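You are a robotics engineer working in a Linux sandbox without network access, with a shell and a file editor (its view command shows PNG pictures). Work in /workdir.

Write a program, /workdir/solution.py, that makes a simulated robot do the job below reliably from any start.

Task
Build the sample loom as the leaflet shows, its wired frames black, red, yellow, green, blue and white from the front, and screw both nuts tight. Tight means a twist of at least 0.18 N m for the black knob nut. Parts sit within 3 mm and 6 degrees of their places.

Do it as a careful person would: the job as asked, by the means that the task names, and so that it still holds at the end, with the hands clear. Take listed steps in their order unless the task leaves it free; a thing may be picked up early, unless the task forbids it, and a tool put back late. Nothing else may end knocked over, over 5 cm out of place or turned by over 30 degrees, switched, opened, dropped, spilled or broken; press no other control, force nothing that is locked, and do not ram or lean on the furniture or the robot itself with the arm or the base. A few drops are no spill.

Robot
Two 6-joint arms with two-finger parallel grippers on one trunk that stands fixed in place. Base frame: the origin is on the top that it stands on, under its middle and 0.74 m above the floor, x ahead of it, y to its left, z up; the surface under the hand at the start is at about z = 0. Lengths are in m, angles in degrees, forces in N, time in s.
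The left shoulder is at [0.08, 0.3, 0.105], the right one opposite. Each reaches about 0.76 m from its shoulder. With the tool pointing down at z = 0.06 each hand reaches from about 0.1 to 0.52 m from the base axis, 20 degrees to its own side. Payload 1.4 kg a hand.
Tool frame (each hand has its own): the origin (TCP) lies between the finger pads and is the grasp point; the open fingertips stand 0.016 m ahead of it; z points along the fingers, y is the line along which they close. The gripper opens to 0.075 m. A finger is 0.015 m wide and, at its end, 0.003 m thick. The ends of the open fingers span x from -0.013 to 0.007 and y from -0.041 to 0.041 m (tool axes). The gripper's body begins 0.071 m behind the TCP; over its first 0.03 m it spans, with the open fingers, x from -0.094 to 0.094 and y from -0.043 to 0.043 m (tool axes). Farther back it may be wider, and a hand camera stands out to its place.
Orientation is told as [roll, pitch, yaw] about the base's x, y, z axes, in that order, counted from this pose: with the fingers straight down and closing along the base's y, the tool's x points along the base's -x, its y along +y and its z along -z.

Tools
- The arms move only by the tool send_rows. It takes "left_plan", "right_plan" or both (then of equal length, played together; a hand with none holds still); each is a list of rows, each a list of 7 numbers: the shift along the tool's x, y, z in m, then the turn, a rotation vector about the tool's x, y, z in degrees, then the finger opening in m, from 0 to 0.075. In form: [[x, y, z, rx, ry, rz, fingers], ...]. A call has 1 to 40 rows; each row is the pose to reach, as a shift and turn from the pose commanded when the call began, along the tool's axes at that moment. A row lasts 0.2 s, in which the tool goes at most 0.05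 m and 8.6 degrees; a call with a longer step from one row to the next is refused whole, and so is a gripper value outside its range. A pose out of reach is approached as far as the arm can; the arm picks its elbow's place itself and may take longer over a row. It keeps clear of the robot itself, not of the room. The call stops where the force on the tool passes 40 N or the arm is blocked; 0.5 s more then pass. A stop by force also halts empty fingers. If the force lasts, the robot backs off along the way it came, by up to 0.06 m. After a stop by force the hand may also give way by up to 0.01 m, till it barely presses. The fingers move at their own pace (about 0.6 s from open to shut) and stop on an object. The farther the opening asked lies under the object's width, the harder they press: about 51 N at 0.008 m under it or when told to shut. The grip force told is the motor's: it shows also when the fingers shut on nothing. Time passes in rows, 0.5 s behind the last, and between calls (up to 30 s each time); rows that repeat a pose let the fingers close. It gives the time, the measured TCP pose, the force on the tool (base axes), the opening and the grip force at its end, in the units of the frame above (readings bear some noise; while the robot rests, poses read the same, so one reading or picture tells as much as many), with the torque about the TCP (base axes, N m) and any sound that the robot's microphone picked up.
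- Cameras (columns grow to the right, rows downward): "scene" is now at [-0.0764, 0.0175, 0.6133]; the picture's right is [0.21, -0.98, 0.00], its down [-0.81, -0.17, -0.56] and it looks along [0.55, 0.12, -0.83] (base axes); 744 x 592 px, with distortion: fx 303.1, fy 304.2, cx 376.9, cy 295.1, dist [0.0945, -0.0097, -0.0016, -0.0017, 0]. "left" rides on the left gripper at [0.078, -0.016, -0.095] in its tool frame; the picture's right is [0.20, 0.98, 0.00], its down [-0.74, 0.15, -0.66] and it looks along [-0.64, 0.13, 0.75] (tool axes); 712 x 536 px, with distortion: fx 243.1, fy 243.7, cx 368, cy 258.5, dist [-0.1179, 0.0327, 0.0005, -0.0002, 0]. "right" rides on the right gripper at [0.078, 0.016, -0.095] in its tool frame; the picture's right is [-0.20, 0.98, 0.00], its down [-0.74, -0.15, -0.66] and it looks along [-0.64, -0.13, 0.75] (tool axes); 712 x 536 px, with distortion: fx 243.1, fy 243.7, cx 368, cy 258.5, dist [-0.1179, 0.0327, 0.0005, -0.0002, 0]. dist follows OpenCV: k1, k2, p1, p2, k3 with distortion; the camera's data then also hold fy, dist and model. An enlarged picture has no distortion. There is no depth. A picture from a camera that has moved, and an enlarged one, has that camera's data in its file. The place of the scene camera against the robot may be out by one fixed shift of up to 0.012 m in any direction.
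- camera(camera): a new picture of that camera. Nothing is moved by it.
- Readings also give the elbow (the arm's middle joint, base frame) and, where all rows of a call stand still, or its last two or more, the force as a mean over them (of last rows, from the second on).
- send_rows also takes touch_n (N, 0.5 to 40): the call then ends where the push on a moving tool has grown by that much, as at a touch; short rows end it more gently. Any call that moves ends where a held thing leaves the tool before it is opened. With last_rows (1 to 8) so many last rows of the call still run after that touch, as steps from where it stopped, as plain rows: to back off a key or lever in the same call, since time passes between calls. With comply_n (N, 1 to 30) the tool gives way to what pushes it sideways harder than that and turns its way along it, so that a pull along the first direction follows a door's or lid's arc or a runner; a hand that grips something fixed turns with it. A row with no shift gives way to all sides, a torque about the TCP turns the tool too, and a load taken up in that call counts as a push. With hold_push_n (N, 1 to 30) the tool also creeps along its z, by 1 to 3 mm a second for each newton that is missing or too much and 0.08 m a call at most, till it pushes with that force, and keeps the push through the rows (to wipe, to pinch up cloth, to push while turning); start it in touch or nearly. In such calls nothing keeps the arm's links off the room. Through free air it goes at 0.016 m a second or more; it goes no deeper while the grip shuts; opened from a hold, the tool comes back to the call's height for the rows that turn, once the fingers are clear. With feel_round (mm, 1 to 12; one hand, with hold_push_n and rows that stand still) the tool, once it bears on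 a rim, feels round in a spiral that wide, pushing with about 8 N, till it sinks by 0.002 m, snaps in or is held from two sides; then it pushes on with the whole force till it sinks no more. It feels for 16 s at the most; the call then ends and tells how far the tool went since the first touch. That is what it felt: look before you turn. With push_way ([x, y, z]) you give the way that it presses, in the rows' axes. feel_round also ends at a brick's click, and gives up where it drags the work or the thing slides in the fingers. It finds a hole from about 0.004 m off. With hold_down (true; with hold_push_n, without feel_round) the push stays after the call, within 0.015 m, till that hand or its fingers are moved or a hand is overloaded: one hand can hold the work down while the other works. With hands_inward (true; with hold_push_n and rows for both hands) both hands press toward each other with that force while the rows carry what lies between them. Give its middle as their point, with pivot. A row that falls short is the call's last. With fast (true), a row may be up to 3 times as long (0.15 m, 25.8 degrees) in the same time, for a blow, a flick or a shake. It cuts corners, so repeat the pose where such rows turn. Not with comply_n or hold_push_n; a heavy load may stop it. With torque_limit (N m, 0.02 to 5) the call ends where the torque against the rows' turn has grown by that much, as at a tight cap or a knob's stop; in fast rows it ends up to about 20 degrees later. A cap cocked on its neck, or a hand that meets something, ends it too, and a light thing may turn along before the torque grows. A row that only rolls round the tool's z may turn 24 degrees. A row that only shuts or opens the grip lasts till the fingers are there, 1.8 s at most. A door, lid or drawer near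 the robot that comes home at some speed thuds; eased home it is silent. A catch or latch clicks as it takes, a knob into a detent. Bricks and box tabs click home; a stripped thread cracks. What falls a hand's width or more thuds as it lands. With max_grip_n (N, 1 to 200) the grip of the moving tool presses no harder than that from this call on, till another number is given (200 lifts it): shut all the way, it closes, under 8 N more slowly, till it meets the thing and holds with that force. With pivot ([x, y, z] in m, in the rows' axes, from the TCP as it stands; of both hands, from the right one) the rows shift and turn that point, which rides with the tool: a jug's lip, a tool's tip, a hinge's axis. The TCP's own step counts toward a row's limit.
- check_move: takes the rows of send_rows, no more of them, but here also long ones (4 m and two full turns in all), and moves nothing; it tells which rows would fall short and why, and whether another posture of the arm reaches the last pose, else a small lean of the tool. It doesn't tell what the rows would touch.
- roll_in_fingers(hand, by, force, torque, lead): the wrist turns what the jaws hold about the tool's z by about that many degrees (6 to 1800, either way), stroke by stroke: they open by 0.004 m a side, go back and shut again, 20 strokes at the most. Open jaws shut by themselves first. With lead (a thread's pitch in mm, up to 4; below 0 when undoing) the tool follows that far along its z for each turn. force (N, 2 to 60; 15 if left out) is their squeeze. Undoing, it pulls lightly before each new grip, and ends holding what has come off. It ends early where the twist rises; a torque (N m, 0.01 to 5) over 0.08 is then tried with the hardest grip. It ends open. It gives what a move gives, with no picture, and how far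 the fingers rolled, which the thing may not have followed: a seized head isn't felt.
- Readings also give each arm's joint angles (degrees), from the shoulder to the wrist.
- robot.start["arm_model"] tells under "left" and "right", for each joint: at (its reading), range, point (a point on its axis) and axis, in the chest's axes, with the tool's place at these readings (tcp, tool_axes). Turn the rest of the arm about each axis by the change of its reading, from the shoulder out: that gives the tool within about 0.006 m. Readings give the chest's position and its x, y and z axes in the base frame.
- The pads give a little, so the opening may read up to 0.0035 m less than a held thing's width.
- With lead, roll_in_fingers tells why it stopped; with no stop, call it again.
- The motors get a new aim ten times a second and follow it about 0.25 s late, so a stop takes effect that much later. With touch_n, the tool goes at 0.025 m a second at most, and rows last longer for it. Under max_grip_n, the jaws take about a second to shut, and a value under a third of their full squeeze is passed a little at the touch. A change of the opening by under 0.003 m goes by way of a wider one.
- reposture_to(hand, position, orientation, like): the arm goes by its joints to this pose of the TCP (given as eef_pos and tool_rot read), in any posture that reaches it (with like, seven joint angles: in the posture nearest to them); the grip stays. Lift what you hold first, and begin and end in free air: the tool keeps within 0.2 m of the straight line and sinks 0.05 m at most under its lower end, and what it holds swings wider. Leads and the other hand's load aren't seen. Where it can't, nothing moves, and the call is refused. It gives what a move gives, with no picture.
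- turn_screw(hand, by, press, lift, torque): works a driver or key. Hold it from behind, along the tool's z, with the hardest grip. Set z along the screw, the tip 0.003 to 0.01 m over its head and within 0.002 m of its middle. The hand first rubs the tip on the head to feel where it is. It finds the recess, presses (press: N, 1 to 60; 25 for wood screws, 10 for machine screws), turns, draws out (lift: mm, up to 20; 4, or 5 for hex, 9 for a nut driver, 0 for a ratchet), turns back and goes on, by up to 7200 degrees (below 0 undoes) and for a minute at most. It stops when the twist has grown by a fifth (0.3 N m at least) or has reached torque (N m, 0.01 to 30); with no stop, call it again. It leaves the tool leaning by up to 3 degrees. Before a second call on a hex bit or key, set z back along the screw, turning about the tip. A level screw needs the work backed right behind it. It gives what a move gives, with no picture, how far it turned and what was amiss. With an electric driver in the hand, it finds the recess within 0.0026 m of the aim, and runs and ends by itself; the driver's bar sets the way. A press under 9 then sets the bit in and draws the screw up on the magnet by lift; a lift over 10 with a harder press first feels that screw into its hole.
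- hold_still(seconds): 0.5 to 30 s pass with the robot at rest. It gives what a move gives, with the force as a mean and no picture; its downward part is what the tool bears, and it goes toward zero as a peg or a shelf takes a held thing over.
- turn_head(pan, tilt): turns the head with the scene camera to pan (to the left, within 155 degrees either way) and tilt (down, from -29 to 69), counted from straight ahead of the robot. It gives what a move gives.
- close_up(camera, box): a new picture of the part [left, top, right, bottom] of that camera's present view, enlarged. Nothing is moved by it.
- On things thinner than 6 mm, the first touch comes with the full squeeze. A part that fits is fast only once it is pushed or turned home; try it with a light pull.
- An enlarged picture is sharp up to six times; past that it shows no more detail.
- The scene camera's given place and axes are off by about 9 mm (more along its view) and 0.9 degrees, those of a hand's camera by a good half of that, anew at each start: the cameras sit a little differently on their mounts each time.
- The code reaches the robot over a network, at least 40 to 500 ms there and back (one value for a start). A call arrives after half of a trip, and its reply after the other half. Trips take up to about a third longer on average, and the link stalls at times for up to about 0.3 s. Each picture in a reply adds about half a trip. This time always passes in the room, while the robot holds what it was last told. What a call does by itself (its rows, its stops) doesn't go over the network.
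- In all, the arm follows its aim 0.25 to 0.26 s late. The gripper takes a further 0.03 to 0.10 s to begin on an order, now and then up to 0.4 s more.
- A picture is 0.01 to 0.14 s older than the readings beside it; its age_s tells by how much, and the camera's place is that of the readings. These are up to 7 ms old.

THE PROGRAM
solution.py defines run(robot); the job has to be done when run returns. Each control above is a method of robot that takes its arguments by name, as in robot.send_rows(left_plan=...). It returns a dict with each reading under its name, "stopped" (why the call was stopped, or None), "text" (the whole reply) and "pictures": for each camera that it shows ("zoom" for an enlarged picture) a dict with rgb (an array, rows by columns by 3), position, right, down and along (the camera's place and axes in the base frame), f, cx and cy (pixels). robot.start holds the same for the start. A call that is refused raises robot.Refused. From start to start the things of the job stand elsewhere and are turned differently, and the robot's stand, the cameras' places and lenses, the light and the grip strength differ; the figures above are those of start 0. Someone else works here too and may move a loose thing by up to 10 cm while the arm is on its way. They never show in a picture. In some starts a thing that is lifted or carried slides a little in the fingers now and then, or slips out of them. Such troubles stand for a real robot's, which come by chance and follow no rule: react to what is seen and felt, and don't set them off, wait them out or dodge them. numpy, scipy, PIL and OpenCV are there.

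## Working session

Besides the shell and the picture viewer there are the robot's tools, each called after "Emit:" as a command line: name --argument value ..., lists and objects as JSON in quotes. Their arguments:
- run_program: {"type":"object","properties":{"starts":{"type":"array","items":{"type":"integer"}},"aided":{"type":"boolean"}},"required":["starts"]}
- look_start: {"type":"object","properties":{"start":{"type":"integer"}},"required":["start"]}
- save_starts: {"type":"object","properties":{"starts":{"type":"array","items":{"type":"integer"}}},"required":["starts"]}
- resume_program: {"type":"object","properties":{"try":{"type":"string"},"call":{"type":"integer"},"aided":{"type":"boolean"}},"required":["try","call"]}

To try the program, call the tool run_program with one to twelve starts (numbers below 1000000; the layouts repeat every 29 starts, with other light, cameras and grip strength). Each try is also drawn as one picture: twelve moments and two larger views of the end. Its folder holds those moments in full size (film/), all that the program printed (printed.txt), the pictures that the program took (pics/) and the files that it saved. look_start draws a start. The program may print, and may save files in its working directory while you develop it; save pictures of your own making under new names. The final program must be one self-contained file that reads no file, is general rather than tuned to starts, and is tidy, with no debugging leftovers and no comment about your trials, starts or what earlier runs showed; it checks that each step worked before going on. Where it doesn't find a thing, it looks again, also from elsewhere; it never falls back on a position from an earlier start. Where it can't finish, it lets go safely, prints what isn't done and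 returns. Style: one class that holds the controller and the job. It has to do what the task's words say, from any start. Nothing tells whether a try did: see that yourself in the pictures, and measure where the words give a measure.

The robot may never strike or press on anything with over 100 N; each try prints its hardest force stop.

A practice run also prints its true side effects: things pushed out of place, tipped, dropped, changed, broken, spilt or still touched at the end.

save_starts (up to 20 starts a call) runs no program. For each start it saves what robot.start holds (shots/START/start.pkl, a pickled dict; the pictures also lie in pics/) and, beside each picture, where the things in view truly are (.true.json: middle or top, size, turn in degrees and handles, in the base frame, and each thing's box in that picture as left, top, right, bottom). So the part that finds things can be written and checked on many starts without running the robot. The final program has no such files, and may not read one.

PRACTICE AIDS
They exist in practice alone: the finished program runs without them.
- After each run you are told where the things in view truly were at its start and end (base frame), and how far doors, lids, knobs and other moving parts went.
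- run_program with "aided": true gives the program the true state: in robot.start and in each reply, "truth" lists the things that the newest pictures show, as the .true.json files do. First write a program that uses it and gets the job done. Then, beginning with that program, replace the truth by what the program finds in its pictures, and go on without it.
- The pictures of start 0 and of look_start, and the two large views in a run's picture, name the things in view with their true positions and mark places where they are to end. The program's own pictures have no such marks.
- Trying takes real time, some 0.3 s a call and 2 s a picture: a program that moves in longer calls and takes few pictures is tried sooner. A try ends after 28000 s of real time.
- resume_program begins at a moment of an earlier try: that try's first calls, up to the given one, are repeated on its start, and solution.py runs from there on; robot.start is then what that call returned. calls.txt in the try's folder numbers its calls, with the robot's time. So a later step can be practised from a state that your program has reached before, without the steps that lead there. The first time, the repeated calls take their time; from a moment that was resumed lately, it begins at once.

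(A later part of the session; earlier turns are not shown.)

```bash
cd /workdir; cat src/h_look.py src/i_plan.py
```

```text
    def calibrate_mounts(self):
        """Finds how each camera sits on its hand by the open fingers in the first pictures."""
        for arm in self.arms:
            self.see(self.lenses[arm.hand], arm.fingers)

    def overview(self):
        """Enlarged pictures of the whole table from the head, with both arms out of the way."""
        for arm in self.arms:
            self.park(arm)
        centres, half = [np.array([0.36, y, 0]) for y in (-0.26, 0.17, 0.6)], np.array([0.33, 0.23])
        corners = np.array([(x, y, 0) for x in BOTH for y in BOTH]) * np.r_[half + [0, 0.04], 0]
        return [(self.photograph(self.head, centre + corners, 0), centre, half) for centre in centres]

    def look_from(self, arm, centre, earlier=()):
        """Brings a hand's camera over a place, from another side than in the earlier pictures. Returns a picture or None."""
        self.take_up(arm)
        way = centre[:2] - FOOT[arm.hand][:2]
        yaw, back, z, tilt = np.array(list(itertools.product(
            range(-90, 91, 30), (0, 0.06, 0.12, 0.18, 0.24), (0.19, 0.23), (-15, 0, 10, 20, 30)))).T
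        bearing = np.arctan2(way[1], way[0]) / DEG + yaw
        tools = tool_pose(centre * [1, 1, 0] - rot('z', bearing)[..., 0] * back[:, None] + np.outer(z, [0, 0, 1]), bearing, tilt)
        joints, cameras = self.postures(arm, tools), tools @ arm.camera.T
        sight = unit(centre - cameras[:, :3, 3])
        aimed = (sight * (cameras @ offset(roll=14))[:, :3, 2]).sum(1)
        cost = sight[:, 2] - 3 * aimed + np.linalg.norm(centre - cameras[:, :3, 3], axis=1) + np.abs(yaw) / 1000
        for shot in earlier:
            cost += 0.8 * np.exp(7 * (sight @ unit(centre - place_of(shot.camera)[:3, 3]) - 1))
        balls = np.vstack(hand_balls(arm.camera.T, OPEN))
        cost[(leeway(joints) < 4) | (self.room(arm, joints, balls, self.obstacles(arm)) < 0.02)] = np.inf
        if np.isinf(cost.min()):
            return None
        if arm.load is None:
            arm.opening = OPEN
        self.travel(arm, joints[cost.argmin()])
        return self.photograph(arm.camera, centre + SURROUNDINGS, 0)

    def freeze(self, shot):
        """Fixes a picture's camera and scenery as they stand now, so that it stays true when the arms move on."""
        landmarks = [body for body in self.things if among(body, self.marks) or body.name in ('rack', 'stand')]
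        if landmarks:
            self.see(shot, landmarks)
        shot.camera = make_body(shot.camera.name, place_of(shot.camera))
        shot.scenery = [make_body(body.name, place_of(body), body.shape) for body in self.scenery()]
        return shot

    def look_round(self, centre):
        """Pictures of a place from the head and, from several sides, from the hands."""
        for arm in self.arms:
            self.park(arm)
        shots = [self.freeze(self.photograph(self.head, centre + SURROUNDINGS, 0))]
        near, far = self.arms[::1 if centre[1] > 0 else -1]
        for arm in [far] * int(abs(centre[1]) < 0.25) + [near] * 4:
            shot = self.look_from(arm, centre, shots) if len(shots) < 5 else None
            shots += [self.freeze(shot)] if shot else []
        return shots

    def add_thing(self, name):
        body = self.track(make_body(name, pose(), self.kit[name]), np.zeros((6, 6)))
        body.seat, body.seated, body.fallen, body.missed = None, False, False, []
        return body

    def take_in(self, body):
        self.lost = [other for other in self.lost if other is not body]
        self.things.append(body)

    def span(self, left, right):
        """The range of y that the kit takes up on the table, with a margin on each side."""
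        places = [place_of(body)[1, 3] for body in self.things if body.name not in ('mast', 'foot')] or (-0.2, 0.4)
        return min(places) - right, max(places) + left

    def search(self, views, any_turn=False):
        """Looks for the things that are lost, and takes in those that show."""
        for body in list(self.lost):
            if self.find(body, views, any_turn):
                self.take_in(body)
                if body.name == 'full rack':
                    self.name_frames(body, min(views, key=lambda view: np.linalg.norm(view[1] - body.T[:3, 3]))[0])

    def name_frames(self, rack, shot):
        rack.name, rack.shape = 'rack', self.kit['rack']
        places = [rack.T @ offset(x=x, z=6) for x in RACK_SLOTS]
        for name, T in zip(name_colours(np.array([top_colour(shot, T) for T in places])), places):
            self.things.append(self.add_thing(name))
            self.put(self.things[-1], T, spread([0.4, 1.5, 0.3], [0.3, 1.2, 0.3]), rack)

    def track_down(self, part, centre):
        """Looks from all sides for a part that may lie any way round a place."""
        centre = np.r_[centre[:2], 0.04]
        T = trace(self.look_round(centre), part, centre, self.rng)
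        if T is not None:
            self.put(part, upright(part.name, T), spread(2.5, 2.5))
            self.take_in(part)
            part.fallen = True

    def survey_views(self, first):
        """Pictures of the table, each with its centre and half size: from the head, then from the hands."""
        yield self.overview()
        hidden = [place_of(body)[:3, 3] + [0.06, 0.08, 0] for body in self.things if body.name in ('side', 'base', 'rack')]
        grid = [np.array([x, y, 0]) for y in np.linspace(*self.span(0, 0.2), 5)[::-1] for x in (0.22, 0.45)]
        for centre in first + hidden + grid:
            shot = self.look_from(self.arms[int(centre[1] < 0)], centre)
            if shot is not None:
                yield [(shot, centre * [1, 1, 0], np.array([0.15, 0.15]))]

    def hunt(self, wanted):
        """Looks for lost things until none of the wanted names is lost.

        A part that fell is sought where it fell. Others most likely stand on the table, but one that does not
        show there is sought where it was last, and wherever its colour shows.
        """
        def missing():
            return [body for body in self.lost if body.name in wanted]

        def visit(part, centre):
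            if among(part, self.lost) and all(np.linalg.norm((centre - place)[:2]) > 0.08 for place in visited):
                visited.append(centre)
                self.track_down(part, centre)

        visited = []
        for part in missing():
            if part.fallen:
                visit(part, part.T[:3, 3])
        if not missing():
            return
        for views in self.survey_views([body.T[:3, 3] for body in missing() if body.T[:3, 3].any()]):
            self.search(views)
            if missing():
                self.search(views, True)
            parts = [body for body in missing() if body.name in dict(STEPS)]
            shots = [self.freeze(shot) for shot, *_ in views] if parts else []
            for part in parts:
                for centre in (part.T[:3, 3], colour_clue(shots, part.shape, self.span(0.06, 0.3))):
                    if centre is not None and centre.any():
                        visit(part, centre)
            if not missing():
                return
        raise Missing('not found: ' + ', '.join(body.name for body in missing()))

    def survey(self):
        """Finds the kit, then shows the base to each hand, which tells how that arm's readings are off."""
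        self.hunt(('base', 'full rack', 'side'))
        for arm in reversed(self.arms):
            earlier = []
            while shot := self.look_from(arm, self.base.T[:3, 3], earlier):
                if self.see(shot, [self.base], 0.42):
                    break
                earlier.append(self.freeze(shot))
                if len(earlier) == 3:
                    self.lose(self.base)
                    raise Setback('the base is not where it was')

    def first_move(self):
        """Lifts both hands clear of what may stand under them, before anything is known."""
        for arm in self.arms:
            swing, T = rot('z', arm.joints[0]), arm.tool.T
            high = pose(T[:3, 3] + swing @ [-0.015, 0, 0.085], swing @ rot('y', -20) @ swing.T @ T[:3, :3])
            self.follow(arm, self.postures(arm, rows_between(T, [raised(T, 0.015), high], 0.016)), False)

    def inspect(self, arm, part, enough, doubt):
        """Takes a close look at a part. Returns whether it is about where it was thought to be."""
        around = carry(place_of(part), part.shape.balls[:, :3])
        return self.see(self.photograph(arm.camera, self.in_view(arm.camera, around), 25), [part], enough, doubt)

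    def in_view(self, camera, points):
        shown = in_picture(self.lenses[camera.name], pixels(self.lenses[camera.name], points))
        return points[shown] if shown.any() else points

    def look_at(self, arm, part, doubt=None):
        """Measures a part against the loom with a hand's camera and the head's. Returns whether each of them showed."""
        own = carry(place_of(part), part.shape.balls[:, :3])
        near = np.vstack([carry(place_of(body), body.shape.balls[:, :3]) for body in self.marks])
        near = near[np.linalg.norm(near[:, None] - own[::3], axis=2).min(1) < 0.06]
        loom_seen = part_seen = False
        for camera in (arm.camera, self.head):
            shot = self.photograph(camera, self.in_view(camera, np.vstack([own, near])))
            loom_seen |= self.see(shot, self.marks, 0.4, spread([6, 6, 0], [0, 0, 2]))
            part_seen |= self.see(shot, [part], 0.32, None if part_seen else doubt)
        return loom_seen, part_seen

    def watch(self, job):
        """Finds how the held part stands to the loom."""
        self.expect_slip(job, 0.3)
        loom_seen, part_seen = self.look_at(job.arm, job.part)
        if not loom_seen:
            self.lose(self.base)
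            raise Setback('the base is not where it was')
        return part_seen or self.inspect(job.arm, job.part, 0.35, WIDE_SLIP)

    # ------------------------------------------------------------ planning

    def posture_costs(self, arm, stations, opening, obstacles):
        """What each of many ways to stand costs; a way is a tool pose in each of the stations."""
        joints = self.postures(arm, np.array(stations))
        spare = leeway(joints).min(0)
        costs = np.where(spare > 0, 0.12 * np.maximum(0, 20 - spare) + 0.3 * np.maximum(0, 7 - spare), np.inf)
        costs += 0.1 * np.maximum(0, 42 + BEND - joints[..., 2].min(0))
        for shunned in arm.shunned:
            costs += 1.5 * np.exp(-(joint_distance(joints, shunned).min(0) / 0.04) ** 2)
        fingers, housing = hand_balls(arm.camera.T, opening)
        own_foot = [(self.kit['foot'], pose(FOOT[arm.hand]))]
        for tools, postures in zip(stations, joints):
            kept = np.flatnonzero(costs < np.inf)
            if len(kept):
                wide = self.room(arm, postures[kept], housing, obstacles) / MM
                close = np.minimum(clearance(tools[kept], fingers, obstacles, False), clearance(tools[kept], fingers, []) + 0.004) / MM
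                own = np.minimum(clearance(tools[kept], np.vstack([fingers[::4], housing]), own_foot, False),
                                 upper_arm_gap(arm.hand, postures[kept], housing)) / MM
                trunk = np.linalg.norm(carry(tools[kept], np.vstack([fingers, housing])[:, :3]) - TRUNK, axis=-1).min(1) / MM
                crowded = np.maximum(0, [14 - wide, 5 - wide, 4 - close, 45 - own, 88 - trunk]).T @ [0.08, 0.4, 0.2, 0.04, 0.07]
                costs[kept] += np.where((wide > 1) & (close > -0.5), crowded, np.inf)
        return costs

    def way_out(self, part):
        """The shift that lifts a part clear of everything; one that has fallen may have to go slantwise."""
        T, others = place_of(part), self.fixtures(part)
        ways, lengths = SLANTS if part.fallen else SLANTS[:1], np.arange(0.01, 0.18, 0.01)
        shifts = ways[:, None] * lengths[:, None]
        snags = depth_inside(carry(T, filling(part.shape, 300, self.rng)) + shifts[:, :, None], others).mean(2).cumsum(1)
        gaps = clearance(pose(shifts.reshape(-1, 3)) @ T, part.shape.balls, others, False).reshape(snags.shape)
        costs = snags / MM + 0.5 * (1 - ways[:, 2:]) + lengths + 9 * (gaps < 5 * MM) + 99 * (shifts[..., 2] < 0.025)
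        return pose(shifts.reshape(-1, 3)[costs.argmin()])

    def taking_costs(self, arm, part, grips, width, lift):
        """What it costs to bring the open hand down to each grip of a part, and to lift it."""
        T = place_of(part)
        tools = T @ grips
        rises = height_to_clear(tools, part.shape, T)
        stations = [tools, withdrawn(tools, rises / 2), withdrawn(tools, rises), lift @ tools]
        costs = self.posture_costs(arm, stations, width + 0.009, self.fixtures(part))
        kept = np.flatnonzero(costs < np.inf)
        costs[kept[~slides_off(tools[kept], part.shape, T, np.vstack(hand_balls(arm.camera.T, width + 0.009)))]] = np.inf
        return costs + 0.2 * arm.parked

    def plan(self, part, seat):
        """The best arm and grip to take a part from where it lies through the stations to its seat; or None."""
        turns, turn_costs = symmetries(part.name)
        lift, goal, best = self.way_out(part), self.base.T @ seat, None
        for arm in self.arms:
            for grip in fitting_grips(part.name, part.shape, arm.camera.T):
                held = (turns[:, None] @ grip.tools).reshape(-1, 4, 4)
                taking = self.taking_costs(arm, part, held, grip.width, lift).reshape(len(turns), -1) + turn_costs[:, None]
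                if np.isinf(taking.min()):
                    continue
                ways = [goal @ station @ held for station in self.stations(part.name, seat)]
                ways.append(withdrawn(ways[-1], height_to_clear(ways[-1], part.shape, goal) - 0.01))
                giving = self.posture_costs(arm, ways, grip.width + 0.004, self.fixtures(part)) + self.blindness(arm, part, held)
                giving = giving.reshape(len(turns), -1) + turn_costs[:, None]
                costs = grip.costs + taking.min(0) + giving.min(0)
                k = costs.argmin()
                if costs[k] < (best.cost if best else np.inf):
                    first, second = turns[taking[:, k].argmin()], turns[giving[:, k].argmin()]
                    best = SimpleNamespace(
                        arm=arm, part=part, seat=seat, lift=lift, cost=costs[k], width=grip.width, tries=0,
                        grip=first @ grip.tools[k], hold=second @ grip.tools[k], turn=first @ inverse(second))
        return best

    def free_spots(self, part, T):
        """Random shifts and turns that lay a part, from a pose at the origin, clear of things on the table or the base."""
        (right, left), balls = self.span(0.04, 0.21), part.shape.balls[::5]
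        balls = np.c_[carry(T, balls[:, :3]), balls[:, 3]]
        x, y, yaw = self.rng.uniform((0.1, right, 0), (0.55, left, 360), (3000, 3)).T
        spots = pose(np.c_[x, y, 0 * x], rot('z', yaw))
        spots = spots[(np.abs(carry(spots, balls[:, :3])[..., 1] - (left + right) / 2) < (left - right) / 2).all(1)]
        spots = spots[clearance(spots, balls, self.fixtures(part), False) > 0.022]
        if part.name != 'side' or T[2, 2] < 0.9:
            return spots
        on_base = self.base.T @ [offset(y=y, z=16, yaw=yaw + turn) for y in range(-30, 31, 10) for yaw in (-8, 0, 8) for turn in (0, 180)]
        return np.vstack([spots, on_base[clearance(on_base, balls, self.fixtures(part, self.base), False) > 0.04]])

    def parking(self, part, options):
        """The best of some options (arm, grips, width, costs) to leave a part on a free spot, upright if that can be."""
        best = None
        for lean, lean_cost in LEANS:
            if best and best.cost < lean_cost + 2:
                break
            poses = lying(part.name, part.shape, lean)
            spots = self.free_spots(part, poses[0])
            for arm, grips, width, costs in options:
                tools, balls = poses[:, None] @ grips, np.vstack(hand_balls(arm.camera.T, width + 0.009))
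                usable = (np.abs(tools[..., 2, 1]) < 0.3) & (tools[..., 2, 2] < -0.25) & (costs < np.inf)
                for row, turned, T in zip(usable, tools, poses):
                    row[row] = slides_off(turned[row], part.shape, T, balls)
                if not usable.any() or not len(spots):
                    continue
                (turn, k), places = self.rng.choice(np.argwhere(usable), 4000).T, self.rng.choice(spots, 4000)
                tools = places @ tools[turn, k]
                totals = self.posture_costs(arm, [tools, withdrawn(tools, 0.04), withdrawn(tools, 0.07)], width + 0.012, self.fixtures(part))
                totals += costs[k] + lean_cost + 4 * np.linalg.norm((places - self.base.T)[:, :2, 3], axis=1)
                i = totals.argmin()
                if totals[i] < (best.cost if best else np.inf):
                    best = SimpleNamespace(arm=arm, part=part, seat=None, cost=totals[i], width=width, grip=grips[k[i]],
                                           spot=places[i] @ poses[turn[i]])
        return best

    def plan_rescue(self, part):
        """The best arm and grip to take up a part that cannot be fitted as it lies, and to leave it lying better; or None."""
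        lift = self.way_out(part)
        options = [(arm, grip.tools, grip.width, grip.costs + self.taking_costs(arm, part, grip.tools, grip.width, lift))
                   for arm in self.arms for grip in rescue_grips(part.name, part.shape, arm.camera.T)]
        job = self.parking(part, options)
        if job:
            job.lift = lift
        return job

    def blindness(self, arm, part, tools):
        """A cost for the ends of a held part that the hand's camera would not see."""
        low, high = part.shape.low, part.shape.high
        ends = np.diag(np.arange(3) == np.argmax(high - low)) @ np.array([low, high]).T * 0.87
        ends = ends.T + [0, 0, low[2]]
        lens = self.lenses[arm.hand]
        spots = pixels(lens, carry(inverse(tools @ arm.camera.T), ends), pose())
        return 0.7 * (~in_picture(lens, spots, 25)).sum(1)

    def widest(self, job, tools, most):
        """How wide the fingers can open at the tool poses without coming near other things."""
        obstacles = self.obstacles(job.arm, job.part)
        for extra in np.arange(most, 0.005, -0.002):
            fingers = hand_balls(job.arm.camera.T, job.width + extra)[0]
            if min(clearance(tools, fingers, obstacles, False).min() - 0.003, clearance(tools, fingers, []).min()) > 0:
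                break
        return min(OPEN, job.width + extra)
```

```bash
cd /workdir; cat src/j_job.py
```

```text
    # ------------------------------------------------------------ taking and giving

    def lose(self, part):
        if among(part, self.things):
            part.T, part.parent, part.seat = place_of(part), None, None
            self.things = [body for body in self.things if body is not part]
            self.lost.append(part)

    def pick(self, job):
        arm, part, focus = job.arm, job.part, inverse(job.grip)
        self.take_up(arm)
        tool = place_of(part) @ job.grip
        rise = height_to_clear(tool, part.shape, place_of(part))
        arm.opening = self.widest(job, withdrawn(np.array([tool] * 2), [0, 0.012]), 0.024)
        self.travel(arm, self.postures(arm, withdrawn(tool, rise)))
        self.loosen(part, spread([1.5, 1.5, 0.2], [0.2, 0.2, 1.5]))
        if not self.inspect(arm, part, 0.36, spread([8, 8, 4], [3, 3, 6])):
            self.lose(part)
            raise Setback('it is not where it was')
        self.job = job
        self.settle(arm, withdrawn(place_of(part) @ job.grip, rise) @ focus, focus, sizes(2, 1.5))
        self.glide(arm, [withdrawn(place_of(part) @ job.grip, 0.003)], 8)
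        if not self.inspect(arm, part, 0.33, spread([5, 5, 2], [2, 2, 4])):
            self.lose(part)
            raise Setback('it is not between the fingers')
        self.settle(arm, place_of(part), focus, sizes(1, 0.8))
        slip = gap(pose(), inverse(arm.tool.T) @ place_of(part) @ job.grip) * SLIDES
        self.set_fingers(arm, 0, max_grip_n=200)
        arm.least = max(0.002, job.width - 0.005)
        if not arm.least < arm.width < job.width + 0.003:
            part.missed.append(place_of(part)[:3, 3])
            self.lose(part)
            raise Setback('the fingers did not close on it')
        self.put(part, arm.tool.T @ nudge(slip) @ focus, spread([1.5, 0.3, 1.5], [0.5, 2, 0.5]), arm.tool)
        arm.load, part.lever, part.seat, part.missed = part, adjoint(job.grip), None, []
        self.glide(arm, [job.lift @ arm.tool.T], 6)
        self.check_load(job)

    def check_load(self, job):
        """Finds how the part sits in the hand now."""
        self.expect_slip(job, 0.6)
        self.inspect(job.arm, job.part, 0.35, WIDE_SLIP)

    def release(self, job, parent):
        arm, part = job.arm, job.part
        self.set_fingers(arm, self.widest(job, withdrawn(np.array([arm.tool.T] * 2), [0, 0.012]), 0.016))
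        self.put(part, place_of(part), spread(1.5, 1.2), parent)
        arm.load = None

    def withdraw(self, job):
        """Takes the open hand up and away from a part."""
        self.job = None
        rise = height_to_clear(job.arm.tool.T, job.part.shape, place_of(job.part)) - 0.008
        self.glide(job.arm, [withdrawn(job.arm.tool.T, rise)], 6, False)

    def set_down(self, job):
        """Leaves the held part on a free spot, upright if that can be."""
        arm, part = job.arm, job.part
        way = self.parking(part, [(arm, inverse(part.T)[None], job.width, np.zeros(1))])
        if way is None:
            raise Setback('no free spot to set it down')
        self.travel(arm, self.postures(arm, raised(way.spot, 0.035) @ inverse(part.T)))
        self.check_load(job)
        self.look_at(arm, part)
        self.settle(arm, raised(way.spot, 0.015), part.T, sizes(2, 0.8))
        self.glide(arm, [raised(way.spot, -0.004) @ inverse(part.T)], 3, False)
        self.release(job, None)
        self.put(part, upright(part.name, way.spot), spread(2.5, 2))
        part.fallen = True
        self.withdraw(job)

    # ------------------------------------------------------------ fitting

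    def seat_of(self, job):
        """Where the part belongs; what lies across the side frames goes by where these really stand."""
        if job.part.name in ('side', 'rail', 'nut'):
            return self.base.T @ job.seat
        x, _, z = job.seat[:3, 3]
        right, left = sorted((carry(side.T, np.array([(x, 0, z - 0.016)]))[0] for side in self.marks[1:3]), key=lambda p: p[1])
        middle = np.r_[(left + right)[:2] / 2, z]
        return self.base.T @ pose(middle, rot('z', np.arctan2(right[0] - left[0], left[1] - right[1]) / DEG))

    def error(self, job, station):
        """The step from where the held part is to a station."""
        return gap(place_of(job.part) @ job.turn, self.seat_of(job) @ station)

    def end_errors(self, job):
        """How far each of the part's two ends is from where it belongs."""
        ends = np.outer(BOTH, {'side': (0.11, 0, 0), 'nut': (0, 0.01, 0)}.get(job.part.name, (0, 0.071, 0)))
        return carry(inverse(self.seat_of(job)) @ place_of(job.part) @ job.turn, ends) - ends

    def shortfall(self, job):
        return self.end_errors(job)[:, 2].max()

    def tool_at(self, job, station):
        return self.seat_of(job) @ station @ inverse(job.part.T @ job.turn)

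    def far_end(self, job, axis):
        """The end of the part, along an axis of the base, that the hand's camera looks toward."""
        return 1 if place_of(job.arm.camera)[:3, 2] @ self.base.T[:3, axis] > 0 else -1

    def line_up(self, job, station, tolerance, focus=pose()):
        """Looks and corrects until the held part is at a station, judged at a point of the part."""
        for _ in range(4):
            if not self.watch(job):
                raise Setback('the part does not show against the loom')
            before, goal = job.arm.read, self.seat_of(job) @ station @ focus
            if (np.abs(gap(place_of(job.part) @ job.turn @ focus, goal)) > tolerance).any():
                self.settle(job.arm, goal, job.part.T @ job.turn @ focus, 0.85 * tolerance)
            if joint_distance(job.arm.read, before) < 0.003:
                return

    def slide(self, job, stations, pace=2.0):
        """Leads the held part through stations where it may touch the loom."""
        self.glide(job.arm, [self.tool_at(job, station) for station in stations], pace, False)

    def descend(self, job, stations):
        """Goes down through stations in short moves; a part that is held up is rubbed about under a light push."""
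        for station in stations:
            self.slide(job, [station], 4)
            if self.error(job, station)[2] < -HELD_UP:
                level = raised(station, -self.error(job, station)[2] - 0.005)
                self.slide(job, [level @ offset(x, y, yaw=yaw) for x, y, yaw in RUB] + [station])
            if self.error(job, station)[2] < -HELD_UP:
                break
        self.measure(job)

    def measure(self, job):
        self.expect_shifts(job)
        self.watch(job)

    def expect_slip(self, job, slip):
        """A held part can slide and turn between the pads; every other way they bring it back to the middle."""
        kept = 0.6 + 0.4 * SLIDES
        job.part.T = nudge(gap(pose(), job.part.T @ job.grip) * kept) @ inverse(job.grip)
        self.fade(job.part, kept, spread([slip, 0.25, slip], [0.4, 1.6 * slip, 0.4]))

    def expect_shifts(self, job):
        """Touching may have shifted the base, the side frames in their grooves and the part in the fingers."""
        self.loosen(self.base, spread([1, 1, 0], [0, 0, 0.3]))
        self.loosen(job.arm.tool, spread(0.5, 0.1))
        self.expect_slip(job, 0.8)
        for side in self.marks[1:3]:
            self.put(side, self.base.T @ side.seat, SIDE_PLAY, self.base)

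    def stations(self, name, seat):
        """The poses, told from its seat, that a part's way has to allow for."""
        if name == 'side':
            lean = 7 * np.sign(seat[1, 3])
            return [offset(z=32, roll=lean), offset(z=15, roll=lean), offset()]
        if name == 'nut':
            return [offset(z=28, yaw=STROKE / 2), offset(z=12, yaw=STROKE / 2), offset(z=6), offset(yaw=-STROKE / 2)]
        return [offset(z=ENTRY[name] + 15), offset(z=ENTRY[name] / 2), offset()]

    def lower_side(self, job):
        """One corner goes into the groove first and is slid against its walls; the rest follows it down."""
        out, end = np.sign(job.seat[1, 3]), self.far_end(job, 0)
        corner = offset(x=124 * end, y=-6 * out)

        def station(back, aside, z, roll, pitch):
            return corner @ offset(-back * end, aside * out, z, roll * out, pitch * end) @ inverse(corner)

        self.line_up(job, station(5, 3, 14, 7, 4), sizes([1.5, 1, 1.5], [1.2, 0.8, 0.4]))
        self.slide(job, [station(5, 3, 6.5, 7, 4), station(5, -3.5, 6, 7, 4), station(5, -1.5, -1, 3, 4),
                         station(-2.5, -0.5, -1, 2, 4)])
        self.measure(job)
        self.slide(job, [station(-1.5, 0, -1, 1, 2), station(-0.5, 0, -2, 0, 0)], 3)
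        self.measure(job)
        if self.shortfall(job) > SEATED:
            self.slide(job, [offset(x * end, y, -2, yaw=yaw) for x, y, yaw in RUB] + [offset(z=-2)])
            self.measure(job)

    def lower_beam(self, job):
        self.line_up(job, offset(z=ENTRY[job.part.name] + 3), sizes([0.7, 1, 1.5], [1, 6, 0.4]))
        self.descend(job, [offset(z=z) for z in (37, 27, 18, 10, -1.5)])

    def lower_across(self, job):
        """One end goes into its notch first and is moved up to its side frame, which leaves room for the other.

        The outermost frames have a tall tooth on one side only, and are led down along it.
        """
        entry, end = ENTRY[job.part.name], self.far_end(job, 1)
        inward = -np.sign(job.seat[0, 3]) * (job.part.name in ('black', 'white'))
        self.line_up(job, offset(y=-4 * end, z=entry + 10, roll=-4 * end), sizes([0.7, 1.2, 1.5], [0.8, 1.2, 0.4]))
        self.slide(job, [offset(y=y * end, z=entry - 0.5, roll=-4 * end) for y in (-4, 2.5)])
        inside = offset(0.5 * inward, 0.7 * end, entry - 12)
        self.descend(job, [inside])
        if self.shortfall(job) > inside[2, 3] + 0.006:
            raise Setback('it did not enter the notches')
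        self.descend(job, [offset(2 * inward * (z > 40), z=z, pitch=-inward * (z > 40))
                           for z in (57, 45, 30, 14, -1.5) if z < entry - 18])

    def lower_rail(self, job):
        """One hole goes over its stud first; the other follows as the rail is brought level."""
        end = self.far_end(job, 1)
        hole = offset(y=STUD * end)

        def station(z, roll):
            return hole @ offset(z=z, roll=-roll * end) @ inverse(hole)

        self.line_up(job, station(26.5, 2.5), sizes([0.45, 0.45, 1], [0.6, 1.5, 0.25]), hole)
        self.slide(job, [station(18.5, 2.5)])
        self.measure(job)
        if (inverse(self.seat_of(job)) @ place_of(job.part) @ job.turn @ hole)[2, 3] > 0.0225:
            raise Setback('the first hole missed its stud')
        self.line_up(job, station(18, 2.5), sizes([0.45, 1.5, 1.2], [0.8, 1.5, 0.4]), inverse(hole))
        self.descend(job, [station(15, 0.3), station(7, 0), offset(z=-1.5)])

    def lower_nut(self, job):
        """The nut is set on the stud and turned under a light push, which lets it find the thread."""
        self.line_up(job, offset(z=16, yaw=STROKE / 2), sizes([0.5, 0.5, 1], [1, 1, 5]))
        self.slide(job, [offset(z=z, yaw=STROKE / 2) for z in (11, 6)])
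        self.slide(job, [offset(z=5.5, yaw=yaw) for yaw in np.linspace(STROKE / 2, -STROKE / 2, 11)], 9)
        self.measure(job)

    def confirm(self, job):
        """Looks at a part that was let go, and takes it as fitted if it lies in its seat."""
        part = job.part
        self.loosen(self.base, spread([1, 1, 0], [0, 0, 0.3]))
        if not self.look_at(job.arm, part, spread(5, 4))[1]:
            self.park(job.arm)
            self.put(part, self.seat_of(job) @ inverse(job.turn), spread(2, 2), self.base)
            if not self.look_at(job.arm, part)[1]:
                raise Setback('it does not show in its seat')
        if (np.abs(self.end_errors(job)) > [0.003, 0.004, SEATED]).any():
            raise Setback('it does not lie in its seat')
        part.seated = True
        self.put(part, self.seat_of(job), SIDE_PLAY, self.base)
        self.marks += [part] * (part.name in ('side', 'rail'))

    # ------------------------------------------------------------ screwing

    def tool_round(self, job, yaw, push=0.0):
        """The tool's pose at a nut that is on its stud."""
        return pose(place_of(job.part)[:3, 3], self.base.T[:3, :3]) @ offset(z=-push, yaw=yaw) @ job.hold

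    def turn_to(self, job, start, end, push=0.0, free=False):
        yaws = np.linspace(start, end, int(abs(end - start) / 7.4) + 2)[1:]
        self.glide(job.arm, [self.tool_round(job, yaw, push) for yaw in yaws], 22, free)

    def twist(self, job):
        """The torque with which the nut holds against the hand, as the motors feel it."""
        hand = job.arm.hand
        lever = job.arm.tool.T[:3, 3] - place_of(job.part)[:3, 3]
        return (self.reply[hand + '_ft_torque'] + np.cross(lever, self.reply[hand + '_wrist_force']))[2]

    def nut_height(self, job):
        return job.part.T[2, 3] - job.seat[2, 3]

    def reach_nut(self, job):
        """Brings the open fingers round a nut that is on its stud already."""
        self.take_up(job.arm)
        job.arm.opening = job.width + 0.02
        self.travel(job.arm, self.postures(job.arm, withdrawn(self.tool_round(job, -STROKE / 2), 0.035)))
        if not self.look_at_nut(job):
            self.lose(job.part)
            raise Setback('it is not on its stud')
        self.job = job
        self.glide(job.arm, [self.tool_round(job, -STROKE / 2)])

    def look_at_nut(self, job):
        self.loosen(self.base, spread([0.5, 0.5, 0], [0, 0, 0.3]))
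        return self.look_at(job.arm, job.part, spread([0, 0, 3], 0))[1]

    def tighten(self, job):
        """Turns the nut in small steps with the full grip. Returns the yaw reached and whether it is tight."""
        self.set_fingers(job.arm, 0, max_grip_n=200)
        yaw, firm = STROKE / 2, 0
        while firm < 2 and yaw > 0:
            self.turn_to(job, yaw, yaw - 2.5, 1.5)
            yaw -= 2.5
            twist = self.twist(job)
            firm += twist > TIGHT
            if twist < TIGHT / 2 and yaw <= STROKE / 2 - 5 and not firm:
                break
        return yaw, firm >= 2

    def screw_down(self, job):
        """Runs the nut down in strokes, with a grip so light that it slips when the nut meets the rail."""
        arm, nut, heights = job.arm, job.part, []
        self.put(nut, self.base.T @ raised(job.seat, self.nut_height(job)), spread([0.15, 0.15, 1], 0.3), self.base)
        for stroke in range(60):
            self.turn_to(job, -STROKE / 2, STROKE / 2, free=True)
            if stroke % 2 == 0:
                if not self.look_at_nut(job):
                    raise Setback('it does not show between the fingers')
                heights.append(self.nut_height(job))
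            yaw, tight = self.tighten(job) if self.nut_height(job) < 0.0018 else (STROKE / 2, False)
            if not tight:
                self.set_fingers(arm, 0, max_grip_n=LIGHT_GRIP)
                self.turn_to(job, yaw, -STROKE / 2, 3 if self.nut_height(job) > 0.0075 else 0.5)
            self.set_fingers(arm, job.width + 0.014, max_grip_n=200)
            if tight:
                nut.seated = True
                return self.withdraw(job)
            if len(heights) > 4 and heights[-5] - heights[-1] < 0.0008:
                break
            nut.T = raised(nut.T, -min(PITCH * STROKE / 360, max(0, self.nut_height(job))))
            self.loosen(nut, spread([0, 0, 0.3], 0))
        raise Setback('the nut does not run down')

    # ------------------------------------------------------------ the job

    def choose(self, name, seat):
        """Plans the next move of a part of that name; one that lies at this seat or has fallen goes before the others.

        A part that cannot well be fitted as it lies is first taken up and set down better.
        """
        if name == 'warp' and self.lost:
            self.search(self.overview())
        for patience in (6, 8, 10, np.inf):
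            self.hunt((name,))
            parts = [part for part in self.things if part.name == name and not part.seated]
            parts = ([part for part in parts if part.fallen]
                     or [part for part in parts if np.linalg.norm((self.base.T @ seat - place_of(part))[:3, 3]) < 0.03] or parts)
            job = min(filter(None, [self.plan(part, seat) for part in parts]), key=lambda job: job.cost, default=None)
            if job and (job.cost < patience or not job.part.fallen):
                return job
            rescue = self.plan_rescue(job.part if job else parts[0])
            if job and (rescue is None or rescue.cost > job.cost):
                return job
            if rescue is None:
                break
            self.pick(rescue)
            self.set_down(rescue)
        raise Setback('no grip reaches both the part and its place')

    def fit_part(self, name, seat):
        self.hunt(('base',))
        job = self.job or self.choose(name, seat)
        if name == 'nut' and np.array_equal(job.part.seat, seat):
            self.reach_nut(job)
            return self.screw_down(job)
        if job.arm.load is None:
            self.pick(job)
        job.tries += 1
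        self.travel(job.arm, self.postures(job.arm, self.tool_at(job, self.stations(name, seat)[0])))
        self.check_load(job)
        self.expect_shifts(job)
        {'side': self.lower_side, 'warp': self.lower_beam, 'cloth': self.lower_beam, 'rail': self.lower_rail,
         'nut': self.lower_nut}.get(name, self.lower_across)(job)
        if self.shortfall(job) > (0.0105 if name == 'nut' else SEATED):
            raise Setback('it does not go down')
        self.release(job, self.base)
        job.part.seat, job.part.fallen = seat, False
        if name == 'nut':
            return self.screw_down(job)
        self.withdraw(job)
        self.confirm(job)

    def recover(self):
        """After a setback, takes an empty hand away from what it was at, or a held part up out of the loom."""
        job = self.job
        if job is None:
            return
        arm = job.arm
        if arm.load is not None and arm.width < arm.least:
            arm.load, job.part.fallen = None, True
            self.lose(job.part)
        if arm.load is None:
            self.set_fingers(arm, max(arm.opening, job.width + 0.012), max_grip_n=200)
            return self.withdraw(job)
        if job.seat is None:
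            return self.set_down(job)
        error = self.seat_of(job) @ self.stations(job.part.name, job.seat)[0] - place_of(job.part)
        if np.linalg.norm(error[:2, 3]) < 0.03 and error[2, 3] > 0.002:
            self.glide(arm, [raised(arm.tool.T, error[2, 3])], 5, False)
        if job.tries >= TRIES_PER_GRIP:
            arm.shunned.append(arm.joints)
            job.tries = 0
            self.set_down(job)

    def insist(self, what, action, *arguments):
        """Tries a step again after each setback."""
        patience = ATTEMPTS
        while patience > 0:
            try:
                self.recover()
                return action(*arguments)
            except Setback as trouble:
                print(f'{what}: {trouble}')
                patience -= trouble.weight
        raise Setback(what)

    def leave(self):
        """Lets go of what is still held and takes both hands clear."""
        if self.job is not None:
            self.set_down(self.job)
        for arm in self.arms:
            self.park(arm)

    def build(self):
        left = list(STEPS)
        try:
            self.insist('lifting the hands', self.first_move)
            self.insist('finding the kit', self.survey)
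            while left:
                self.insist(left[0][0], self.fit_part, *left[0])
                left.pop(0)
        except Setback:
            print('Not done: ' + ', '.join(name for name, _ in left))
        try:
            self.insist('taking the hands clear', self.leave)
        except Setback:
            print('Not done: taking the hands clear')


def run(robot):
    LoomBuilder(robot).build()
```

```bash
cd /workdir; cat dev/lg.sh dev/ev.sh; cat dev/dw.py; ls runs/028_start18 runs/028_start18/drops
```

```text
#!/bin/bash
# log between two calls: RUN FROM TO [pattern to drop]
sed 's/  ("[a-z]* joints allow.*//' /workdir/runs/$1/printed.txt | grep -v '^\s*$' | awk -v a=${2:-0} -v b=${3:-99999} '$1+0>=a && $1+0<=b' | grep -v -E "${4:-behind|send_rows [a-z]* 1  F}" | cut -c1-${5:-160}
#!/bin/bash
# events of a run
for d in /workdir/runs/$1_start${2:-*}; do echo "== $(basename $d)"; grep -E 'SETBACK|STOP|Error|Setback:|Missing|DROP|TRACED|RESCUE|SETDOWN|MARK (end|fail)' $d/printed.txt | grep -v -E '^[a-z]*: |SETBACK.*slipped' | sed -E 's/F \[.*\] w/w/; s/^ *([0-9]+) +[0-9.]+/\1/; s/([0-9])\.[0-9]{2}( |\])/&/g; s/([0-9]{2})\.[0-9]*/\1/g; s/ +/ /g; s/ grip .* w / w /' | cut -c1-${3:-130} | tail -${4:-60}; done
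"""development wrapper: logs, overlays, state"""
import sys; sys.path.insert(0,'/workdir/dev')
from dv import *
import io, traceback, glob
DUMP=True
class Counted:
    def __init__(s,robot,n=0): s.r,s.n,s.start,s.Refused,s.truth=robot,n,robot.start,robot.Refused,None
    def __getattr__(s,name):
        f=getattr(s.r,name)
        def g(**k):
            s.n+=1
            r=f(**k)
            if r.get('truth'): s.truth=r['truth']
            return r
        return g
class P(pickle.Pickler):
    def __init__(s,f,b): super().__init__(f); s.keys={id(v):k for k,v in b.kit.items()}; s.b=b; s.l={id(v.image) for v in b.lenses.values()}|{id(v.blurred) for v in b.lenses.values()}
    def persistent_id(s,o):
        if id(o) in s.keys: return ('kit',s.keys[id(o)])
        if o is s.b.kit: return ('allkit',0)
        if o is s.b.robot: return ('none',0)
        if id(o) in s.l: return ('none',0)
_KIT=None
class UP(pickle.Unpickler):
    def persistent_load(s,p):
        global _KIT
        if _KIT is None: _KIT=make_kit()
        return _KIT[p[1]] if p[0]=='kit' else _KIT if p[0]=='allkit' else None
def dump(b,extra,path):
    with open(path,'wb') as f: P(f,b).dump((b,extra))
def load(path):
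    with open(path,'rb') as f: b,e=UP(f).load()
    for x in b.things+b.lost: x.fallen=getattr(x,'fallen',False)
    if isinstance(e,dict) and 'shot' in e: e['shot'].image=e['shot'].image.astype('f4')
    return b,e
def f6(v): return '['+' '.join('%.1f'%x for x in v[:3]*1000)+' | '+' '.join('%.2f'%x for x in v[3:]/DEG)+']'
class Dev(LoomBuilder):
    def log(s,*a): print('%4d %6.1f'%(s.robot.n,s.reply.get('t',0)),*a,flush=True)
    def call(s,control,**k):
        r=super().call(control,**k)
        s.reply=r={a:v for a,v in r.items() if a not in('pictures','truth')}
        h=k.get('hand') or ('left' if 'left_plan' in k else 'right')
        arm=s.arms[h=='right']
        rows=k.get(h+'_plan')
        s.log('   .',control,h,len(rows) if rows else '', {a:v for a,v in k.items() if a not in('left_plan','right_plan','hand','position','orientation','like')} or '','F',r[h+'_wrist_force'],'M',r[h+'_ft_torque'],'w',r[h+'_grip_width'],r[h+'_gripper_force'],'STOP '+str(r['stopped']) if r['stopped'] else '',*[(a,v) for a,v in r.items() if a not in s.usual and 'mean' not in a and 'allow' not in a and a not in('text','stopped')])
        return r
    def send(s,arm,poses,**k):
        ok=super().send(arm,poses,**k)
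        s.log('      behind',joint_angles(arm.hand,arm.aim)-arm.read)
        return ok
    def see(s,shot,targets,enough=0.3,doubt=None):
        names='+'.join(t.name for t in targets); s.seen=getattr(s,'seen',0)+1
        tag='%04d_%d_%s_%s'%(s.robot.n,s.seen%10,shot.camera.name,names)
        if DUMP and isinstance(s.robot,Counted):
            os.makedirs('dbg',exist_ok=True)
            sh=SimpleNamespace(**vars(shot)); sh.image=shot.image.astype('u1'); sh.blurred={}
            dump(s,dict(shot=sh,targets=targets,enough=enough,doubt=doubt),'dbg/'+tag+'.pkl')
        before=[inverse(place_of(shot.camera))@place_of(t) for t in targets]; res={}
        real=lib.fit
        def spy(*a,**k): r=real(*a,**k); res.setdefault('all',[]).append(r); return r
        lib.fit=spy; t0=time.process_time()
        try: ok=super().see(shot,targets,enough,doubt)
        finally: lib.fit=real
        r=res['all'][0]; wide='' if len(res['all'])<2 or res['all'][1] is None else 'wide %.2f'%res['all'][1].score
        s.log('  see',shot.camera.name,names,'OK' if ok else 'FAIL',None if r is None else 'score %.2f sup %.2f n %d'%(r.score,r.support,r.count),wide,f6(gap(before[0],inverse(place_of(shot.camera))@place_of(targets[0]))),'cpu %.1f'%(time.process_time()-t0))
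        return ok
    def find(s,body,views,any_turn=False):
        ok=super().find(body,views,any_turn)
        s.log('  find',body.name,ok,body.T[:3,3]*1000 if ok else '', '%.1f'%heading(body.T) if ok else '')
        return ok
    def pick(s,job):
        s.log('PICK',job.part.name,job.arm.hand,'cost %.1f'%job.cost,'RESCUE' if job.seat is None else '','grip',job.grip[:3,3]*1000,job.grip[:3,2],job.grip[:3,1],'w %.0f'%(job.width*1000),'lift',job.lift[:3,3]*1000)
        return super().pick(job)
    def watch(s,job):
        r=super().watch(job)
        T=place_of(job.part)@job.turn
        s.log(' at',f6(gap(s.seat_of(job),T)),'+-',f6(s.doubt(job.part,s.base,T)),'in hand',f6(gap(job.grip,inverse(job.part.T))))
        return r
    def settle(s,arm,goal,focus,tolerance):
        super().settle(arm,goal,focus,tolerance)
        s.log('  settled',f6(gap(goal,arm.tool.T@focus)))
    def fit_part(s,name,seat):
        i=[k for k,(n,T) in enumerate(STEPS) if n==name and np.allclose(T,seat)][0]; s.count=getattr(s,'count',0)+1
        s.mark('s%d_%d'%(i,s.count),i)
        try: return super().fit_part(name,seat)
        except Setback as e: s.log('SETBACK',name,e); raise
    def track_down(s,part,centre):
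        s.log('TRACK',part.name,centre*1000); real,realfit=lib.trace,lib.fit_to_all; res=[]
        def spy(shots,part,centre,rng):
            if isinstance(s.robot,Counted): dump_shots(s,shots,part,centre,'%04d_%s'%(s.robot.n,part.name))
            return real(shots,part,centre,rng)
        def spy2(*a): r=realfit(*a); res.append(r[0]); return r
        lib.trace,lib.fit_to_all=spy,spy2; t0=time.process_time()
        try: super().track_down(part,centre)
        finally: lib.trace,lib.fit_to_all=real,realfit
        s.log('TRACED',part.name,among(part,s.things),part.T[:3,3]*1000,'up',part.T[2,:3],np.sort(res)[::-1][:4],'cpu %.0f'%(time.process_time()-t0))
    def set_down(s,job):
        super().set_down(job); s.log('SETDOWN',job.part.name,job.part.T[:3,3]*1000,'up',job.part.T[2,:3],'yaw %.0f'%heading(job.part.T))
    def twist(s,job):
        r=super().twist(job); s.log('  twist %.2f'%r); return r
    def recover(s):
        try: return super().recover()
        except Setback as e: s.log('SETBACK in recover',e); raise
    def look_at(s,arm,part,doubt=None):
        r=super().look_at(arm,part,doubt)
        if part.parent is s.base: s.log(' lies',part.name,f6(gap(pose(),part.T)))
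        return r
    def mark(s,label,extra=None):
        s.log('MARK',label)
        if isinstance(s.robot,Counted): dump(s,dict(n=s.robot.n,extra=extra),'state_%s.pkl'%label)
def begin(robot,resume=None):
    if resume:
        b,e=load(resume); b.robot=Counted(robot,e['n']); b.sense({a:v for a,v in robot.start.items() if a not in('pictures','truth')})
        return b,e['extra']
    c=Counted(robot); b=Dev(c); b.usual=set(robot.start); b.reply={a:v for a,v in b.reply.items() if a not in('pictures','truth')}
    return b,None
def dump_shots(b,shots,part,centre,tag):
    os.makedirs('drops',exist_ok=True); out=[]
    for shot in shots:
        sh=SimpleNamespace(**vars(shot)); sh.image=shot.image.astype('u1'); sh.blurred={}; out.append(sh)
    dump(b,dict(shots=out,part=part,centre=centre,truth=getattr(b.robot,'truth',None),n=getattr(b.robot,'n',0)),'drops/%s.pkl'%tag)
class Dropper(Dev):
    """lets go of the load part of the way along its carry, to practise the recovery"""
    drop=None
    def follow(s,arm,path,free=True):
        if s.drop is not None and arm.load is not None and (len(path)>10 or s.drop<0):
            k=max(1,int(len(path)*abs(s.drop))); s.drop=None
            super().follow(arm,path[:k],free); s.log('DROP',arm.load.name,k,len(path),place_of(arm.load)[:3,3]*1000)
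            s.set_fingers(arm,arm.width+0.025); s.set_fingers(arm,0)
            raise Setback('it slipped out of the fingers')
        return super().follow(arm,path,free)
runs/028_start18:
calls.txt
dbg
drops
film
film.png
pics
printed.txt
solution.py
state_fail.pkl
state_s0_1.pkl
state_s10_20.pkl
state_s11_21.pkl
state_s11_22.pkl
state_s12_23.pkl
state_s12_24.pkl
state_s13_25.pkl
state_s13_26.pkl
state_s13_27.pkl
state_s13_28.pkl
state_s13_29.pkl
state_s13_30.pkl
state_s13_31.pkl
state_s13_32.pkl
state_s13_33.pkl
state_s13_34.pkl
state_s13_35.pkl
state_s13_36.pkl
state_s13_37.pkl
state_s13_38.pkl
state_s13_39.pkl
state_s13_40.pkl
state_s1_2.pkl
state_s2_3.pkl
state_s2_4.pkl
state_s3_5.pkl
state_s3_6.pkl
state_s4_7.pkl
state_s4_8.pkl
state_s5_9.pkl
state_s6_10.pkl
state_s6_11.pkl
state_s6_12.pkl
state_s6_13.pkl
state_s6_14.pkl
state_s7_15.pkl
state_s7_16.pkl
state_s8_17.pkl
state_s8_18.pkl
state_s9_19.pkl

runs/028_start18/drops:
0132_warp.pkl
0168_warp.pkl
0244_cloth.pkl
0313_bar.pkl
0457_white.pkl
0509_white.pkl
0607_white.pkl
0694_blue.pkl
0804_green.pkl
0998_black.pkl
1082_rail.pkl
1175_nut.pkl
```

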